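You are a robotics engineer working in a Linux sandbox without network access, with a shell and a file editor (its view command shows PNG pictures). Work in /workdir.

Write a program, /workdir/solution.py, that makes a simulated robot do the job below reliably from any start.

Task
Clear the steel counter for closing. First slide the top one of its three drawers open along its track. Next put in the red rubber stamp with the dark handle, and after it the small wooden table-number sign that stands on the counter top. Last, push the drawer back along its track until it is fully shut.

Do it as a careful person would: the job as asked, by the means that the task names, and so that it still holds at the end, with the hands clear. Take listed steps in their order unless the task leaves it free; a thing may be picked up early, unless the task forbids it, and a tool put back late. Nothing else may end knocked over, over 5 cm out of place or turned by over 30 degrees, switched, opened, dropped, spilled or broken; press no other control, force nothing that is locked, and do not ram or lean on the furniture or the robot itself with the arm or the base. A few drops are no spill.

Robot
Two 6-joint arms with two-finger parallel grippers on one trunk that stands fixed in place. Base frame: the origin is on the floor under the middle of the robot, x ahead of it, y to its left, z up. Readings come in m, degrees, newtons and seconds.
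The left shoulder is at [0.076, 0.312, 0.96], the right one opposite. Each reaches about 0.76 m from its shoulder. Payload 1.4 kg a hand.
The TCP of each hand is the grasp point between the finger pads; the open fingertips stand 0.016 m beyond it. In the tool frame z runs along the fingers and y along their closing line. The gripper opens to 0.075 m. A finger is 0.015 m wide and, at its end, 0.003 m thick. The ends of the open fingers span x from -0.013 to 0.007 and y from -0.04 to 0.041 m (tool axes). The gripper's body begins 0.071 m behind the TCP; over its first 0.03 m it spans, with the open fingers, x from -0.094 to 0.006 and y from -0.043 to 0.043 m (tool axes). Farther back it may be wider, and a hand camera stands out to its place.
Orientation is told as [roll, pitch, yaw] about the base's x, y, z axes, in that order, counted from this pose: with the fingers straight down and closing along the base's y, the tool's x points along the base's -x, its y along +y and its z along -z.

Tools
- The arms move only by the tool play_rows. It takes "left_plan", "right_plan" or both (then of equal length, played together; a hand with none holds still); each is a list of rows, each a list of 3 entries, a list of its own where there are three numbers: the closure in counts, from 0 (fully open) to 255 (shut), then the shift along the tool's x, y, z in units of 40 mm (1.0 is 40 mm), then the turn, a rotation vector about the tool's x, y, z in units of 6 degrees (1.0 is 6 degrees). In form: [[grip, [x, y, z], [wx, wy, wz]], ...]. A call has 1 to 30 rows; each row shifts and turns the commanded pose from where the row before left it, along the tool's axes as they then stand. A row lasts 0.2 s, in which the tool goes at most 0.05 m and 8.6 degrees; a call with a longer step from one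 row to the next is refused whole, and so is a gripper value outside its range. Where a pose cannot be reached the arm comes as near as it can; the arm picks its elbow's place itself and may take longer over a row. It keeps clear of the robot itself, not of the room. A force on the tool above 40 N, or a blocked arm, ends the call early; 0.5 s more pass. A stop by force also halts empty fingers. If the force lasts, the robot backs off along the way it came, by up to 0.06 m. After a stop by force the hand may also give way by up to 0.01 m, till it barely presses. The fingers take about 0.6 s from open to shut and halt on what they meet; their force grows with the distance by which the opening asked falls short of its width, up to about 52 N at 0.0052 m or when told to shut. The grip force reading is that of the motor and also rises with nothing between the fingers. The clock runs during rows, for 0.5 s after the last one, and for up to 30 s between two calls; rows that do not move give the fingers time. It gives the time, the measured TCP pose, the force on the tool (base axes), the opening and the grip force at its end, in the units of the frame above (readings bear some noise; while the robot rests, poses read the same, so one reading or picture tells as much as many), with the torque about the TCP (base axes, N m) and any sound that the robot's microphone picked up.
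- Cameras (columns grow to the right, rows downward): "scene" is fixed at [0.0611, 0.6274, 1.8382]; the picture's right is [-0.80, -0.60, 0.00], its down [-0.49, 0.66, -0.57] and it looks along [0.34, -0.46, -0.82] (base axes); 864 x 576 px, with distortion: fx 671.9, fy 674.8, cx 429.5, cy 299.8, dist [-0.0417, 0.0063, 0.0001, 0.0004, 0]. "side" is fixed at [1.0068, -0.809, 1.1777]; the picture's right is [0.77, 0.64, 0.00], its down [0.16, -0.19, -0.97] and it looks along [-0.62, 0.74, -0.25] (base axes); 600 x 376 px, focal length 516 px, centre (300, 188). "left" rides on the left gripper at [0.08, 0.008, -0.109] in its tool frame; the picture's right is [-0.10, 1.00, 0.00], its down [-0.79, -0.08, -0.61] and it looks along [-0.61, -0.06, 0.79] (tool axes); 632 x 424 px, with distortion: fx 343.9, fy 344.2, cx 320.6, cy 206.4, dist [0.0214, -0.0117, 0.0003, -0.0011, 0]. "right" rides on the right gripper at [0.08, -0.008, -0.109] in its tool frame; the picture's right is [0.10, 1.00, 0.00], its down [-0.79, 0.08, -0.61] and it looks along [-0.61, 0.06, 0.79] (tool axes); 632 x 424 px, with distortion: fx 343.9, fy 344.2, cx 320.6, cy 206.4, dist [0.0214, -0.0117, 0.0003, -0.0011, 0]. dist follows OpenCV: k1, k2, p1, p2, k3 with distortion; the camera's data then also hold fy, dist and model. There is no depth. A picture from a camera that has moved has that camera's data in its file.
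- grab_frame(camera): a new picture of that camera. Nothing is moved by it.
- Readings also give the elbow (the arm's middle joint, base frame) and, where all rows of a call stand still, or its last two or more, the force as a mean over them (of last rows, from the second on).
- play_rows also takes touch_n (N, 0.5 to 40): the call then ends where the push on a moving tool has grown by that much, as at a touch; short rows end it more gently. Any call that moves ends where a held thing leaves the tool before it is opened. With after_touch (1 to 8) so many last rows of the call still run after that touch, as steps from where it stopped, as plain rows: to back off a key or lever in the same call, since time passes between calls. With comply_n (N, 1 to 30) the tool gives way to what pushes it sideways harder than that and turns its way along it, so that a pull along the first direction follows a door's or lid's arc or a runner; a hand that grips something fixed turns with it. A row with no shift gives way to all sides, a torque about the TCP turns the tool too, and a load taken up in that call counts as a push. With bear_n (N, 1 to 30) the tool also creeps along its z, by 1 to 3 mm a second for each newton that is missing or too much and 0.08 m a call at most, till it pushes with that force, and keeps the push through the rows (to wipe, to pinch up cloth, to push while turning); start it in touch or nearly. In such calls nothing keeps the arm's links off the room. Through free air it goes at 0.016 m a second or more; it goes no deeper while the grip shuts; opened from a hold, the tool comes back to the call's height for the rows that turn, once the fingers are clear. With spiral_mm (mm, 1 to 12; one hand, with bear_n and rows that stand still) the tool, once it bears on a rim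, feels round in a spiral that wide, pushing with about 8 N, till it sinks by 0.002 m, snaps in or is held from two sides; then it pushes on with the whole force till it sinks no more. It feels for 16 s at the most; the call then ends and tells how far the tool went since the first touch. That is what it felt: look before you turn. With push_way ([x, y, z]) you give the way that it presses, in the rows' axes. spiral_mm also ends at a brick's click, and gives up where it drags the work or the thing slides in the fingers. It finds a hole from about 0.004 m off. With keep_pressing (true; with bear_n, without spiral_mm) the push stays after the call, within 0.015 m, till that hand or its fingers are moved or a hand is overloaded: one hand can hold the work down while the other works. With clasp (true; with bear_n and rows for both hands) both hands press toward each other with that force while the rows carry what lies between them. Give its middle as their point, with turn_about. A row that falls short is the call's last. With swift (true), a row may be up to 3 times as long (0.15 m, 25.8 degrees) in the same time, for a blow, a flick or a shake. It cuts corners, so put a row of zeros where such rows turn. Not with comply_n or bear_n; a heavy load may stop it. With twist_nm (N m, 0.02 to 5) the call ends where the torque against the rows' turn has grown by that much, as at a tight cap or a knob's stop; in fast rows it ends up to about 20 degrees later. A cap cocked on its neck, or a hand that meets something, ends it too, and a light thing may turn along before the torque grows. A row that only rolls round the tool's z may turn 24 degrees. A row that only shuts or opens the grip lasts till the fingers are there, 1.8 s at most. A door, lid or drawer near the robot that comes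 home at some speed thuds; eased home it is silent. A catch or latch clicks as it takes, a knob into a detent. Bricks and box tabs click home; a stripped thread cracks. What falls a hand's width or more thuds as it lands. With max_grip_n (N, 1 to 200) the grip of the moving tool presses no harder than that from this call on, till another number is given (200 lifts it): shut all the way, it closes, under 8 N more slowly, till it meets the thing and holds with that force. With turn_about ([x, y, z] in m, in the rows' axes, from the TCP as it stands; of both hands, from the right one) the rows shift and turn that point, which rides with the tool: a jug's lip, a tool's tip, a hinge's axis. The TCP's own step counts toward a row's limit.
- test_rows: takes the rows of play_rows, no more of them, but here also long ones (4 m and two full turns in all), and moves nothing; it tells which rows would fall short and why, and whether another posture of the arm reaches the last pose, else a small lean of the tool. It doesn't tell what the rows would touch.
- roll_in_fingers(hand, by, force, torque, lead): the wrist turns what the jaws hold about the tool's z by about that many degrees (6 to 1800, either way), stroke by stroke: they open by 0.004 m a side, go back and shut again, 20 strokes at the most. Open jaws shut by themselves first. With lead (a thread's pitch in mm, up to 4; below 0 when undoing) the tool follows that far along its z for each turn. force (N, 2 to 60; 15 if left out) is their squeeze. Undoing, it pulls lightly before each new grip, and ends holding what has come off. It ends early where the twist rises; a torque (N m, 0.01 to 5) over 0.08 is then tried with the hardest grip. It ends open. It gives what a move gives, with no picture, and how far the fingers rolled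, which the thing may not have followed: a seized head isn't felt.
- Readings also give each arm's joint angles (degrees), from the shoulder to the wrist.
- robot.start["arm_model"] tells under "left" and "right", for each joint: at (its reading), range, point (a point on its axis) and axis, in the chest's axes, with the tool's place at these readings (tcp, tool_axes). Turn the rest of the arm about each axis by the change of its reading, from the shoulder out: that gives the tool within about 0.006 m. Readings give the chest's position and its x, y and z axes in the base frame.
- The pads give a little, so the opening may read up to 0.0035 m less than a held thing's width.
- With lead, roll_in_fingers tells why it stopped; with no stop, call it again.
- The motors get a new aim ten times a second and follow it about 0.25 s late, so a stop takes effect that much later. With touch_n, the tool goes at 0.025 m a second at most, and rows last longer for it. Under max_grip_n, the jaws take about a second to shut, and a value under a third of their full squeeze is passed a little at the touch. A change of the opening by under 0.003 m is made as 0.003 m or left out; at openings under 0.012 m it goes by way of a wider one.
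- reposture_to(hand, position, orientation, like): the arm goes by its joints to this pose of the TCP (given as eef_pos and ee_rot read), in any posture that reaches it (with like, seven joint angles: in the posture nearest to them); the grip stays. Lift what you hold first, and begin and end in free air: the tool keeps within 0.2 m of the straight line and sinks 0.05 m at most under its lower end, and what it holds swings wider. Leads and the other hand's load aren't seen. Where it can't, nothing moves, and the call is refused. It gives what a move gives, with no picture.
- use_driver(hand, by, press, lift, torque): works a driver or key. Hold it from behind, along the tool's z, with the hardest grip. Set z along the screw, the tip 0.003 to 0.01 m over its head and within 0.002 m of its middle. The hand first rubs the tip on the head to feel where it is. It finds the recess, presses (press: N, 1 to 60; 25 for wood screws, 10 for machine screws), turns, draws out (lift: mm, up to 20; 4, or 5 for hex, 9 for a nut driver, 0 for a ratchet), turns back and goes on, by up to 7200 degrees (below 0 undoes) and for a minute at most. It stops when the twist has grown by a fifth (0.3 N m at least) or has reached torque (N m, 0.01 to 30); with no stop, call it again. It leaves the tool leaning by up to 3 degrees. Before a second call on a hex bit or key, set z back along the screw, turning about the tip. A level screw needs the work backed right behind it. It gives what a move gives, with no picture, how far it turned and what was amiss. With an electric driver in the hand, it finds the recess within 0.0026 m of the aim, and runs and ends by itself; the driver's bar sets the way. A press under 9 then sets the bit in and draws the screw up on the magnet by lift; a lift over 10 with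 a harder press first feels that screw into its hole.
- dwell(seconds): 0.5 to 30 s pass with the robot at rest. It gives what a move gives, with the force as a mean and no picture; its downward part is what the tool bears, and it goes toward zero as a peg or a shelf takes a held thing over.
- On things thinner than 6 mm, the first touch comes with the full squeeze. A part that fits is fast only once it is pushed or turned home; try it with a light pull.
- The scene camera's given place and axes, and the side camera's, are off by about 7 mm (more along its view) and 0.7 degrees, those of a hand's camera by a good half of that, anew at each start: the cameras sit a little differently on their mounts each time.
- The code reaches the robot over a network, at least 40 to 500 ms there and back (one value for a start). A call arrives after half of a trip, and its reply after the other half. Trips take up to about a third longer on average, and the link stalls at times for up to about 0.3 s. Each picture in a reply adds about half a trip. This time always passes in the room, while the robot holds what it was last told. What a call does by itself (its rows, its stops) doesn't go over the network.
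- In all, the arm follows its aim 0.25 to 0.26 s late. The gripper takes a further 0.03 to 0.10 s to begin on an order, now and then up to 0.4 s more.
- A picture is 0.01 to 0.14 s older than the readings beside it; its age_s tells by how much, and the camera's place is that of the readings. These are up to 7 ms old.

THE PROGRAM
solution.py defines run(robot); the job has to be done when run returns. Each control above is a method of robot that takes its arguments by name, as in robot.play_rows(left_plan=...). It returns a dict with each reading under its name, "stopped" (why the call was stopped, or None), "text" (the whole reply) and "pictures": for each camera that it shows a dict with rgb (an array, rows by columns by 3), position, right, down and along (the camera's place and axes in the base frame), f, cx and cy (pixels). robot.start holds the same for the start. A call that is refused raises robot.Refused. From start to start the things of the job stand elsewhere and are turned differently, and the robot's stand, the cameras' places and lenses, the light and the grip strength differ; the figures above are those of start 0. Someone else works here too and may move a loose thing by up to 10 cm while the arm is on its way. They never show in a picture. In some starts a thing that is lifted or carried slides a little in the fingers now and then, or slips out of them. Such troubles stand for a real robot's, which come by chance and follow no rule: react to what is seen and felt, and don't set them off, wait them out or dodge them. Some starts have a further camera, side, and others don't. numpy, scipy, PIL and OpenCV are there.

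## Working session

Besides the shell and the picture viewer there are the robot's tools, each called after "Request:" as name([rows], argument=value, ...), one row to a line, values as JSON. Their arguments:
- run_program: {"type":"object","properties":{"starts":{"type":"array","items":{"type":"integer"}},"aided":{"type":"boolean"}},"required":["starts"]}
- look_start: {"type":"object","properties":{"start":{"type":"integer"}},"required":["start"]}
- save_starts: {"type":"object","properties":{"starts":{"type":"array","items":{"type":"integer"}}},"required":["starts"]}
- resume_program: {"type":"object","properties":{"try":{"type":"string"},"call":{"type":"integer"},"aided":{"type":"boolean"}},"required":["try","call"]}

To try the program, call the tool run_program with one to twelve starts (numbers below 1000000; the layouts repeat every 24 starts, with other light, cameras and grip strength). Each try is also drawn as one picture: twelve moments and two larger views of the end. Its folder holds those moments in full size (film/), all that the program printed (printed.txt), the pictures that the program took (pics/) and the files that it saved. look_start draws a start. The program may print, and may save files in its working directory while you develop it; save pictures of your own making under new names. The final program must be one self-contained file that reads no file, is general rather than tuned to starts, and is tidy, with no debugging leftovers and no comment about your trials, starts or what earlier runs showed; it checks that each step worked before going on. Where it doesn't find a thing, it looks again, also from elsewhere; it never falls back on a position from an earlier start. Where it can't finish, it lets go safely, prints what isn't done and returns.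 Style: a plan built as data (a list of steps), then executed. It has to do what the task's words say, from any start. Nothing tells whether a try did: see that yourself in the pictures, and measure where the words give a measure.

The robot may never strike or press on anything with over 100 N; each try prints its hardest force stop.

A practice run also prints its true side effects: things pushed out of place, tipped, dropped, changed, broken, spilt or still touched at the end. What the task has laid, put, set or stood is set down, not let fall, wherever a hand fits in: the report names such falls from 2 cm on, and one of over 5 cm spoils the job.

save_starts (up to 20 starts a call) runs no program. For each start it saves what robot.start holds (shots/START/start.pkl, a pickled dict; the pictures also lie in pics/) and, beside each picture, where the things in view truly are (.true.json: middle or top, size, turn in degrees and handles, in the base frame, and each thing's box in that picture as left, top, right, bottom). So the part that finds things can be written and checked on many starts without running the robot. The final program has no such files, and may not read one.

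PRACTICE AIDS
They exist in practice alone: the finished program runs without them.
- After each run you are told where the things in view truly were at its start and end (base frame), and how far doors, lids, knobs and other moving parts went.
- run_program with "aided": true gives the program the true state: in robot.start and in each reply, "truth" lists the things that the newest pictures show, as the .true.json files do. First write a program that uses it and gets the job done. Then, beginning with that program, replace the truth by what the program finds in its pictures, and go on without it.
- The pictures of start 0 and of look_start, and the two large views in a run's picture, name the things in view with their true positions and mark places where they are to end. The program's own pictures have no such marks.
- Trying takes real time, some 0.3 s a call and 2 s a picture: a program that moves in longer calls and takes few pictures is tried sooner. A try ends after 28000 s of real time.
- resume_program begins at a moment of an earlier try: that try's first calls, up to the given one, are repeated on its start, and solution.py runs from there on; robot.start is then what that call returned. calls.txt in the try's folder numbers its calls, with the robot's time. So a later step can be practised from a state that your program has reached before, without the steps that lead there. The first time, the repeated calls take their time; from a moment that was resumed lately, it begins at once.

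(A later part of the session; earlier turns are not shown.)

Request:
run_program(starts=[4800,4802,4804,4806,4808,4810,4812,4814,4816,4818,4820,4822])

```text
start 4800: the program ran to its end; ended at 305 s after 124 calls; force stops 0; side effects: none; picture: runs/023_start4800/film.png
truly, at the start (base frame, m): top counter drawer middle [0.551, 0.343, 0.744], slid to 0.0 (shut 0.0, open 0.46); paid stamp middle [0.587, 0.273, 0.916], turned 39.0 degrees; table number middle [0.503, 0.256, 0.921], turned -12.0 degrees; dish cloth middle [0.422, 0.697, 0.897], its own corners [[0.524, 0.687, 0.891], [0.406, 0.666, 0.881], [0.311, 0.737, 0.881], [0.523, 0.757, 0.881]], 34% lying open; dish cloth middle [0.6, 0.611, 0.898], its own corners [[0.645, 0.714, 0.881], [0.601, 0.642, 0.881], [0.609, 0.571, 0.881], [0.69, 0.599, 0.881]], 27% lying open; middle counter drawer middle [0.551, 0.337, 0.544], slid to 0.0 (shut 0.0, open 0.46)
truly, at the end (base frame, m): top counter drawer middle [0.551, 0.343, 0.744], slid to -0.0 (shut 0.0, open 0.46); paid stamp middle [0.443, 0.31, 0.749], turned -2.0 degrees; table number middle [0.437, 0.414, 0.754], turned -11.0 degrees; dish cloth middle [0.422, 0.697, 0.897], its own corners [[0.524, 0.687, 0.891], [0.406, 0.666, 0.881], [0.311, 0.737, 0.881], [0.523, 0.757, 0.881]], 34% lying open
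truly, parts that move: top counter drawer slides from 0 (shut) to 460 (open) mm: 0 at the start, 0 to 397.5 on the way, -0 at the end; middle counter drawer slides from 0 (shut) to 460 (open) mm: 0 at the start, 0 to 0 on the way, 0 at the end; calculator clear key slides from 0 (shut) to 2 (open) mm: -0 at the start, -0 to -0 on the way, -0 at the end; calculator one key slides from 0 (shut) to 2 (open) mm: -0 at the start, -0 to -0 on the way, -0 at the end; calculator zero key slides from 0 (shut) to 2 (open) mm: -0 at the start, -0 to -0 on the way, -0 at the end; calculator four key slides from 0 (shut) to 2 (open) mm: -0 at the start, -0 to -0 on the way, -0 at the end; calculator two key slides from 0 (shut) to 2 (open) mm: -0 at the start, -0 to -0 on the way, -0 at the end; calculator divide key slides from 0 (shut) to 2 (open) mm: -0 at the start, -0 to -0 on the way, -0 at the end
The stamp and the sign are in the top drawer, and it is shut.

start 4802: the program ran to its end; ended at 320 s after 133 calls; force stops 0; side effects: none; picture: runs/023_start4802/film.png
truly, at the start (base frame, m): top counter drawer middle [0.601, 0.393, 0.744], slid to 0.0 (shut 0.0, open 0.46); paid stamp middle [0.638, 0.2, 0.916], turned -117.0 degrees; table number middle [0.391, 0.265, 0.921], turned -102.0 degrees; dish cloth middle [0.472, 0.747, 0.897], its own corners [[0.574, 0.737, 0.891], [0.456, 0.716, 0.881], [0.361, 0.787, 0.881], [0.573, 0.807, 0.881]], 34% lying open
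truly, at the end (base frame, m): top counter drawer middle [0.601, 0.393, 0.744], slid to 0.0 (shut 0.0, open 0.46); paid stamp middle [0.664, 0.479, 0.749], turned -83.0 degrees; table number middle [0.478, 0.463, 0.754], turned -95.0 degrees; dish cloth middle [0.472, 0.747, 0.897], its own corners [[0.574, 0.737, 0.891], [0.456, 0.716, 0.881], [0.361, 0.787, 0.881], [0.573, 0.807, 0.881]], 34% lying open
truly, parts that move: top counter drawer slides from 0 (shut) to 460 (open) mm: 0 at the start, 0 to 400.3 on the way, 0 at the end; middle counter drawer slides from 0 (shut) to 460 (open) mm: 0 at the start, 0 to 0 on the way, 0 at the end; calculator clear key slides from 0 (shut) to 2 (open) mm: -0 at the start, -0 to -0 on the way, -0 at the end; calculator zero key slides from 0 (shut) to 2 (open) mm: -0 at the start, -0 to -0 on the way, -0 at the end; calculator two key slides from 0 (shut) to 2 (open) mm: -0 at the start, -0 to -0 on the way, -0 at the end; calculator divide key slides from 0 (shut) to 2 (open) mm: -0 at the start, -0 to -0 on the way, -0 at the end; calculator four key slides from 0 (shut) to 2 (open) mm: -0 at the start, -0 to -0 on the way, -0 at the end; calculator equals key slides from 0 (shut) to 2 (open) mm: -0 at the start, -0 to -0 on the way, -0 at the end
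The stamp and the sign are in the top drawer, and it is shut.

start 4804: the program ran to its end; ended at 317 s after 128 calls; force stops 0; side effects: none; picture: runs/023_start4804/film.png
truly, at the start (base frame, m): top counter drawer middle [0.551, 0.343, 0.744], slid to 0.0 (shut 0.0, open 0.46); paid stamp middle [0.455, 0.24, 0.916], turned -92.0 degrees; table number middle [0.398, 0.144, 0.921], turned -94.0 degrees; dish cloth middle [0.422, 0.697, 0.897], its own corners [[0.524, 0.687, 0.891], [0.406, 0.666, 0.881], [0.311, 0.737, 0.881], [0.523, 0.757, 0.881]], 34% lying open; dish cloth middle [0.6, 0.611, 0.898], its own corners [[0.645, 0.714, 0.881], [0.601, 0.642, 0.881], [0.609, 0.571, 0.881], [0.69, 0.599, 0.881]], 27% lying open
truly, at the end (base frame, m): top counter drawer middle [0.551, 0.343, 0.744], slid to 0.0 (shut 0.0, open 0.46); paid stamp middle [0.436, 0.33, 0.749], turned -111.0 degrees; table number middle [0.488, 0.405, 0.754], turned -107.0 degrees; dish cloth middle [0.422, 0.697, 0.897], its own corners [[0.524, 0.687, 0.891], [0.406, 0.666, 0.881], [0.311, 0.737, 0.881], [0.523, 0.757, 0.881]], 34% lying open
truly, parts that move: top counter drawer slides from 0 (shut) to 460 (open) mm: 0 at the start, 0 to 396.1 on the way, 0 at the end; middle counter drawer slides from 0 (shut) to 460 (open) mm: 0 at the start, 0 to 0 on the way, 0 at the end
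The stamp and the sign are in the top drawer, and it is shut.

start 4806: the program ran to its end; ended at 296 s after 126 calls; force stops 0; side effects: none; picture: runs/023_start4806/film.png
truly, at the start (base frame, m): top counter drawer middle [0.551, 0.343, 0.744], slid to 0.0 (shut 0.0, open 0.46); paid stamp middle [0.459, 0.264, 0.916], turned -168.0 degrees; table number middle [0.421, 0.168, 0.921], turned -130.0 degrees; dish cloth middle [0.422, 0.697, 0.897], its own corners [[0.524, 0.687, 0.891], [0.406, 0.666, 0.881], [0.311, 0.737, 0.881], [0.523, 0.757, 0.881]], 34% lying open; dish cloth middle [0.6, 0.611, 0.898], its own corners [[0.645, 0.714, 0.881], [0.601, 0.642, 0.881], [0.609, 0.571, 0.881], [0.69, 0.599, 0.881]], 27% lying open; middle counter drawer middle [0.551, 0.337, 0.544], slid to 0.0 (shut 0.0, open 0.46)
truly, at the end (base frame, m): top counter drawer middle [0.551, 0.343, 0.744], slid to -0.0 (shut 0.0, open 0.46); paid stamp middle [0.423, 0.424, 0.749], turned -162.0 degrees; table number middle [0.512, 0.405, 0.754], turned -104.0 degrees; dish cloth middle [0.422, 0.697, 0.897], its own corners [[0.524, 0.687, 0.891], [0.406, 0.666, 0.881], [0.311, 0.737, 0.881], [0.523, 0.757, 0.881]], 34% lying open
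truly, parts that move: top counter drawer slides from 0 (shut) to 460 (open) mm: 0 at the start, 0 to 399.6 on the way, -0 at the end; middle counter drawer slides from 0 (shut) to 460 (open) mm: 0 at the start, 0 to 0 on the way, 0 at the end; calculator clear key slides from 0 (shut) to 2 (open) mm: -0 at the start, -0 to -0 on the way, -0 at the end; calculator one key slides from 0 (shut) to 2 (open) mm: -0 at the start, -0 to -0 on the way, -0 at the end; calculator zero key slides from 0 (shut) to 2 (open) mm: -0 at the start, -0 to -0 on the way, -0 at the end; calculator four key slides from 0 (shut) to 2 (open) mm: -0 at the start, -0 to -0 on the way, -0 at the end
The stamp and the sign are in the top drawer, and it is shut.

start 4808: the program ran to its end; ended at 284 s after 130 calls; force stops 0; side effects: none; picture: runs/023_start4808/film.png
truly, at the start (base frame, m): top counter drawer middle [0.551, 0.343, 0.744], slid to 0.0 (shut 0.0, open 0.46); paid stamp middle [0.503, 0.154, 0.916], turned 41.0 degrees; table number middle [0.425, 0.22, 0.921], turned -165.0 degrees; dish cloth middle [0.422, 0.697, 0.897], its own corners [[0.524, 0.687, 0.891], [0.406, 0.666, 0.881], [0.311, 0.737, 0.881], [0.523, 0.757, 0.881]], 34% lying open; dish cloth middle [0.6, 0.611, 0.898], its own corners [[0.645, 0.714, 0.881], [0.601, 0.642, 0.881], [0.609, 0.571, 0.881], [0.69, 0.599, 0.881]], 27% lying open; middle counter drawer middle [0.551, 0.337, 0.544], slid to 0.0 (shut 0.0, open 0.46)
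truly, at the end (base frame, m): top counter drawer middle [0.551, 0.343, 0.744], slid to 0.0 (shut 0.0, open 0.46); paid stamp middle [0.434, 0.317, 0.749], turned 12.0 degrees; table number middle [0.43, 0.414, 0.754], turned 167.0 degrees; dish cloth middle [0.422, 0.697, 0.897], its own corners [[0.524, 0.687, 0.891], [0.406, 0.666, 0.881], [0.311, 0.737, 0.881], [0.523, 0.757, 0.881]], 34% lying open
truly, parts that move: top counter drawer slides from 0 (shut) to 460 (open) mm: 0 at the start, 0 to 399.7 on the way, 0 at the end; middle counter drawer slides from 0 (shut) to 460 (open) mm: 0 at the start, 0 to 0 on the way, 0 at the end
The stamp and the sign are in the top drawer, and it is shut.

start 4810: the program ran to its end; ended at 306 s after 149 calls; force stops 0; side effects: none; picture: runs/023_start4810/film.png
truly, at the start (base frame, m): top counter drawer middle [0.703, 0.206, 0.744], slid to 0.0 (shut 0.0, open 0.46); paid stamp middle [0.588, 0.12, 0.916], turned 116.0 degrees; table number middle [0.53, 0.231, 0.921], turned -22.0 degrees
truly, at the end (base frame, m): top counter drawer middle [0.703, 0.206, 0.744], slid to -0.0 (shut 0.0, open 0.46); paid stamp middle [0.606, 0.263, 0.749], turned 79.0 degrees; table number middle [0.673, 0.231, 0.754], turned 28.0 degrees
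truly, parts that move: top counter drawer slides from 0 (shut) to 460 (open) mm: 0 at the start, 0 to 308.7 on the way, -0 at the end; middle counter drawer slides from 0 (shut) to 460 (open) mm: 0 at the start, 0 to 0 on the way, 0 at the end; calculator clear key slides from 0 (shut) to 2 (open) mm: -0 at the start, -0 to -0 on the way, -0 at the end; calculator zero key slides from 0 (shut) to 2 (open) mm: -0 at the start, -0 to -0 on the way, -0 at the end
put the sign into the drawer: the sign has slid in the fingers
The stamp and the sign are in the top drawer, and it is shut.

start 4812: the program ran to its end; ended at 276 s after 132 calls; force stops 0; side effects: none; picture: runs/023_start4812/film.png
truly, at the start (base frame, m): top counter drawer middle [0.551, 0.443, 0.744], slid to 0.0 (shut 0.0, open 0.46); paid stamp middle [0.542, 0.248, 0.916], turned -138.0 degrees; table number middle [0.369, 0.446, 0.921], turned -70.0 degrees; dish cloth middle [0.422, 0.797, 0.897], its own corners [[0.524, 0.787, 0.891], [0.406, 0.766, 0.881], [0.311, 0.837, 0.881], [0.523, 0.857, 0.881]], 34% lying open
truly, at the end (base frame, m): top counter drawer middle [0.551, 0.443, 0.744], slid to 0.0 (shut 0.0, open 0.46); paid stamp middle [0.507, 0.415, 0.749], turned 153.0 degrees; table number middle [0.427, 0.501, 0.754], turned -91.0 degrees; dish cloth middle [0.422, 0.797, 0.897], its own corners [[0.524, 0.787, 0.891], [0.406, 0.766, 0.881], [0.311, 0.837, 0.881], [0.523, 0.857, 0.881]], 34% lying open
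truly, parts that move: top counter drawer slides from 0 (shut) to 460 (open) mm: 0 at the start, 0 to 397.2 on the way, 0 at the end; middle counter drawer slides from 0 (shut) to 460 (open) mm: 0 at the start, 0 to 0 on the way, 0 at the end; calculator zero key slides from 0 (shut) to 2 (open) mm: -0 at the start, -0 to -0 on the way, -0 at the end; calculator divide key slides from 0 (shut) to 2 (open) mm: -0 at the start, -0 to -0 on the way, -0 at the end
The stamp and the sign are in the top drawer, and it is shut.

start 4814: the program ran to its end; ended at 284 s after 124 calls; force stops 0; side effects: none; picture: runs/023_start4814/film.png
truly, at the start (base frame, m): top counter drawer middle [0.703, 0.065, 0.744], slid to 0.0 (shut 0.0, open 0.46); paid stamp middle [0.455, 0.052, 0.916], turned 65.0 degrees; table number middle [0.488, 0.146, 0.921], turned 141.0 degrees
truly, at the end (base frame, m): top counter drawer middle [0.703, 0.065, 0.744], slid to 0.0 (shut 0.0, open 0.46); paid stamp middle [0.665, 0.072, 0.749], turned 50.0 degrees; table number middle [0.602, 0.139, 0.754], turned 141.0 degrees; soy milk slide middle [-0.228, 0.645, 1.134], slid to 0.1 (shut 0.0, open 0.1); snow ice slide middle [-0.299, 0.574, 1.068], slid to 0.0 (shut 0.0, open 0.1); dumplings slide middle [-0.228, 0.645, 1.266], slid to 0.1 (shut 0.0, open 0.1)
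truly, parts that move: top counter drawer slides from 0 (shut) to 460 (open) mm: 0 at the start, 0 to 307.3 on the way, 0 at the end; soy milk slide slides from 0 (shut) to 100 (open) mm: 100 at the start, 100 to 100 on the way, 100 at the end; snow ice slide slides from 0 (shut) to 100 (open) mm: 0 at the start, 0 to 0 on the way, 0 at the end; dumplings slide slides from 0 (shut) to 100 (open) mm: 100 at the start, 100 to 100 on the way, 100 at the end; middle counter drawer slides from 0 (shut) to 460 (open) mm: 0 at the start, 0 to 0 on the way, 0 at the end; calculator clear key slides from 0 (shut) to 2 (open) mm: -0 at the start, -0 to -0 on the way, -0 at the end
The stamp and the sign are in the top drawer, and it is shut.

start 4816: the program ran to its end; ended at 366 s after 144 calls; force stops 0; side effects: none; picture: runs/023_start4816/film.png
truly, at the start (base frame, m): top counter drawer middle [0.632, -0.077, 0.744], slid to 0.0 (shut 0.0, open 0.46); paid stamp middle [0.518, -0.008, 0.916], turned -42.0 degrees; table number middle [0.445, -0.048, 0.921], turned 151.0 degrees; dish cloth middle [0.792, 0.265, 0.897], its own corners [[0.856, 0.186, 0.891], [0.759, 0.255, 0.881], [0.741, 0.372, 0.881], [0.905, 0.236, 0.881]], 34% lying open
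truly, at the end (base frame, m): top counter drawer middle [0.632, -0.077, 0.744], slid to 0.0 (shut 0.0, open 0.46); paid stamp middle [0.656, -0.284, 0.749], turned -131.0 degrees; table number middle [0.491, -0.072, 0.764], turned 146.0 degrees
truly, parts that move: top counter drawer slides from 0 (shut) to 460 (open) mm: 0 at the start, 0 to 202.8 on the way, 0 at the end; middle counter drawer slides from 0 (shut) to 460 (open) mm: 0 at the start, 0 to 0 on the way, 0 at the end; calculator clear key slides from 0 (shut) to 2 (open) mm: -0 at the start, -0 to -0 on the way, -0 at the end; left takeaway cupboard door turns from 0 (shut) to 100 (open) degrees: 0 at the start, 0 to 0 on the way, 0 at the end
The stamp and the sign are in the top drawer, and it is shut.

start 4818: the program ran to its end; ended at 254 s after 119 calls; force stops 0; side effects: none; picture: runs/023_start4818/film.png
truly, at the start (base frame, m): top counter drawer middle [0.551, 0.443, 0.744], slid to 0.0 (shut 0.0, open 0.46); paid stamp middle [0.529, 0.395, 0.916], turned 84.0 degrees; table number middle [0.396, 0.288, 0.921], turned 68.0 degrees; dish cloth middle [0.422, 0.797, 0.897], its own corners [[0.524, 0.787, 0.891], [0.406, 0.766, 0.881], [0.311, 0.837, 0.881], [0.523, 0.857, 0.881]], 34% lying open; middle counter drawer middle [0.551, 0.437, 0.544], slid to 0.0 (shut 0.0, open 0.46)
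truly, at the end (base frame, m): top counter drawer middle [0.551, 0.443, 0.744], slid to 0.0 (shut 0.0, open 0.46); paid stamp middle [0.56, 0.526, 0.749], turned 103.0 degrees; table number middle [0.631, 0.532, 0.754], turned -4.0 degrees; dish cloth middle [0.422, 0.797, 0.897], its own corners [[0.524, 0.787, 0.891], [0.406, 0.766, 0.881], [0.311, 0.837, 0.881], [0.523, 0.857, 0.881]], 34% lying open
truly, parts that move: top counter drawer slides from 0 (shut) to 460 (open) mm: 0 at the start, 0 to 399.3 on the way, 0 at the end; middle counter drawer slides from 0 (shut) to 460 (open) mm: 0 at the start, 0 to 0 on the way, 0 at the end; calculator clear key slides from 0 (shut) to 2 (open) mm: -0 at the start, -0 to -0 on the way, -0 at the end; calculator zero key slides from 0 (shut) to 2 (open) mm: -0 at the start, -0 to -0 on the way, -0 at the end; calculator two key slides from 0 (shut) to 2 (open) mm: -0 at the start, -0 to -0 on the way, -0 at the end; calculator four key slides from 0 (shut) to 2 (open) mm: -0 at the start, -0 to -0 on the way, -0 at the end; calculator seven key slides from 0 (shut) to 2 (open) mm: -0 at the start, -0 to -0 on the way, -0 at the end; calculator divide key slides from 0 (shut) to 2 (open) mm: -0 at the start, -0 to -0 on the way, -0 at the end
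The stamp and the sign are in the top drawer, and it is shut.

start 4820: the program ran to its end; ended at 282 s after 134 calls; force stops 0; side effects: none; picture: runs/023_start4820/film.png
truly, at the start (base frame, m): top counter drawer middle [0.601, 0.393, 0.744], slid to 0.0 (shut 0.0, open 0.46); paid stamp middle [0.563, 0.333, 0.916], turned 44.0 degrees; table number middle [0.443, 0.33, 0.921], turned 143.0 degrees; dish cloth middle [0.472, 0.747, 0.897], its own corners [[0.574, 0.737, 0.891], [0.456, 0.716, 0.881], [0.361, 0.787, 0.881], [0.573, 0.807, 0.881]], 34% lying open; dish cloth middle [0.65, 0.661, 0.898], its own corners [[0.695, 0.764, 0.881], [0.651, 0.692, 0.881], [0.659, 0.621, 0.881], [0.74, 0.649, 0.881]], 27% lying open
truly, at the end (base frame, m): top counter drawer middle [0.601, 0.393, 0.744], slid to 0.0 (shut 0.0, open 0.46); paid stamp middle [0.487, 0.363, 0.749], turned 11.0 degrees; table number middle [0.49, 0.468, 0.754], turned 177.0 degrees; dish cloth middle [0.472, 0.747, 0.897], its own corners [[0.574, 0.737, 0.891], [0.456, 0.716, 0.881], [0.361, 0.787, 0.881], [0.573, 0.807, 0.881]], 34% lying open
truly, parts that move: top counter drawer slides from 0 (shut) to 460 (open) mm: 0 at the start, 0 to 397 on the way, 0 at the end; middle counter drawer slides from 0 (shut) to 460 (open) mm: 0 at the start, 0 to 0 on the way, 0 at the end; calculator clear key slides from 0 (shut) to 2 (open) mm: -0 at the start, -0 to -0 on the way, -0 at the end; calculator one key slides from 0 (shut) to 2 (open) mm: -0 at the start, -0 to -0 on the way, -0 at the end; calculator zero key slides from 0 (shut) to 2 (open) mm: -0 at the start, -0 to -0 on the way, -0 at the end; calculator four key slides from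 0 (shut) to 2 (open) mm: -0 at the start, -0 to -0 on the way, -0 at the end; calculator two key slides from 0 (shut) to 2 (open) mm: -0 at the start, -0 to -0 on the way, -0 at the end; calculator divide key slides from 0 (shut) to 2 (open) mm: -0 at the start, -0 to -0 on the way, -0 at the end
The stamp and the sign are in the top drawer, and it is shut.

start 4822: the program ran to its end; ended at 267 s after 134 calls; force stops 0; side effects: none; picture: runs/023_start4822/film.png
truly, at the start (base frame, m): top counter drawer middle [0.703, 0.206, 0.744], slid to 0.0 (shut 0.0, open 0.46); paid stamp middle [0.472, 0.158, 0.916], turned -84.0 degrees; table number middle [0.513, 0.283, 0.921], turned -46.0 degrees
truly, at the end (base frame, m): top counter drawer middle [0.703, 0.206, 0.744], slid to 0.0 (shut 0.0, open 0.46); paid stamp middle [0.656, 0.216, 0.749], turned -85.0 degrees; table number middle [0.608, 0.283, 0.754], turned -51.0 degrees
truly, parts that move: top counter drawer slides from 0 (shut) to 460 (open) mm: 0 at the start, 0 to 310 on the way, 0 at the end; middle counter drawer slides from 0 (shut) to 460 (open) mm: 0 at the start, 0 to 0 on the way, 0 at the end; calculator clear key slides from 0 (shut) to 2 (open) mm: -0 at the start, -0 to -0 on the way, -0 at the end
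put the sign into the drawer: the sign has moved
The stamp and the sign are in the top drawer, and it is shut.
```

View /workdir/runs/023_start4816/film.png

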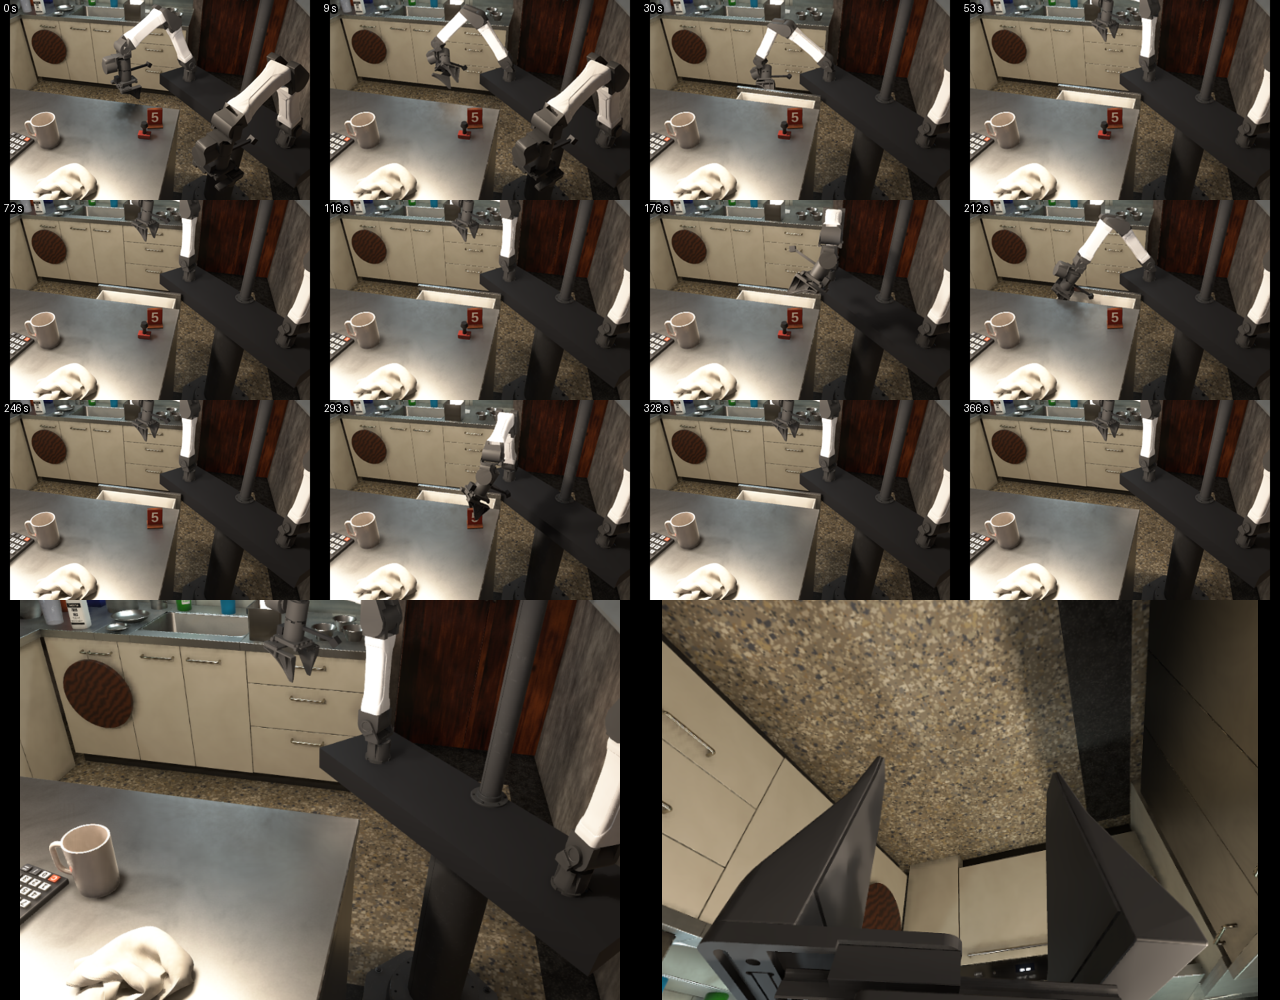

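```bash
cd /workdir; md5sum solution.py runs/023_start4822/solution.py; grep -n -i "truth\|pickle\|open(\|debug\|TODO\|FAULT" solution.py | head; python3 -m pyflakes solution.py 2>&1 | head -3; grep -h -v "^The stamp and" runs/020_*/printed.txt runs/021_*/printed.txt runs/023_*/printed.txt | sort | uniq -c; grep -l "has moved" runs/02[013]_*/printed.txt; grep -l "has slid" runs/02[013]_*/printed.txt
```

```text
b7b838c8b629cccee9919c6cf2108ed9  solution.py
b7b838c8b629cccee9919c6cf2108ed9  runs/023_start4822/solution.py
20:RNG = np.random.default_rng(0)
1521:        match, level, T = max(found, key=lambda f: f[0], default=(0, None, None))
python3.13: No module named pyflakes
      3 put the sign into the drawer: the sign has moved
      2 put the sign into the drawer: the sign has slid in the fingers
      1 put the stamp into the drawer: the stamp has moved
runs/020_start2414/printed.txt
runs/021_start2401/printed.txt
runs/021_start2417/printed.txt
runs/023_start4822/printed.txt
runs/021_start2401/printed.txt
runs/023_start4810/printed.txt
```

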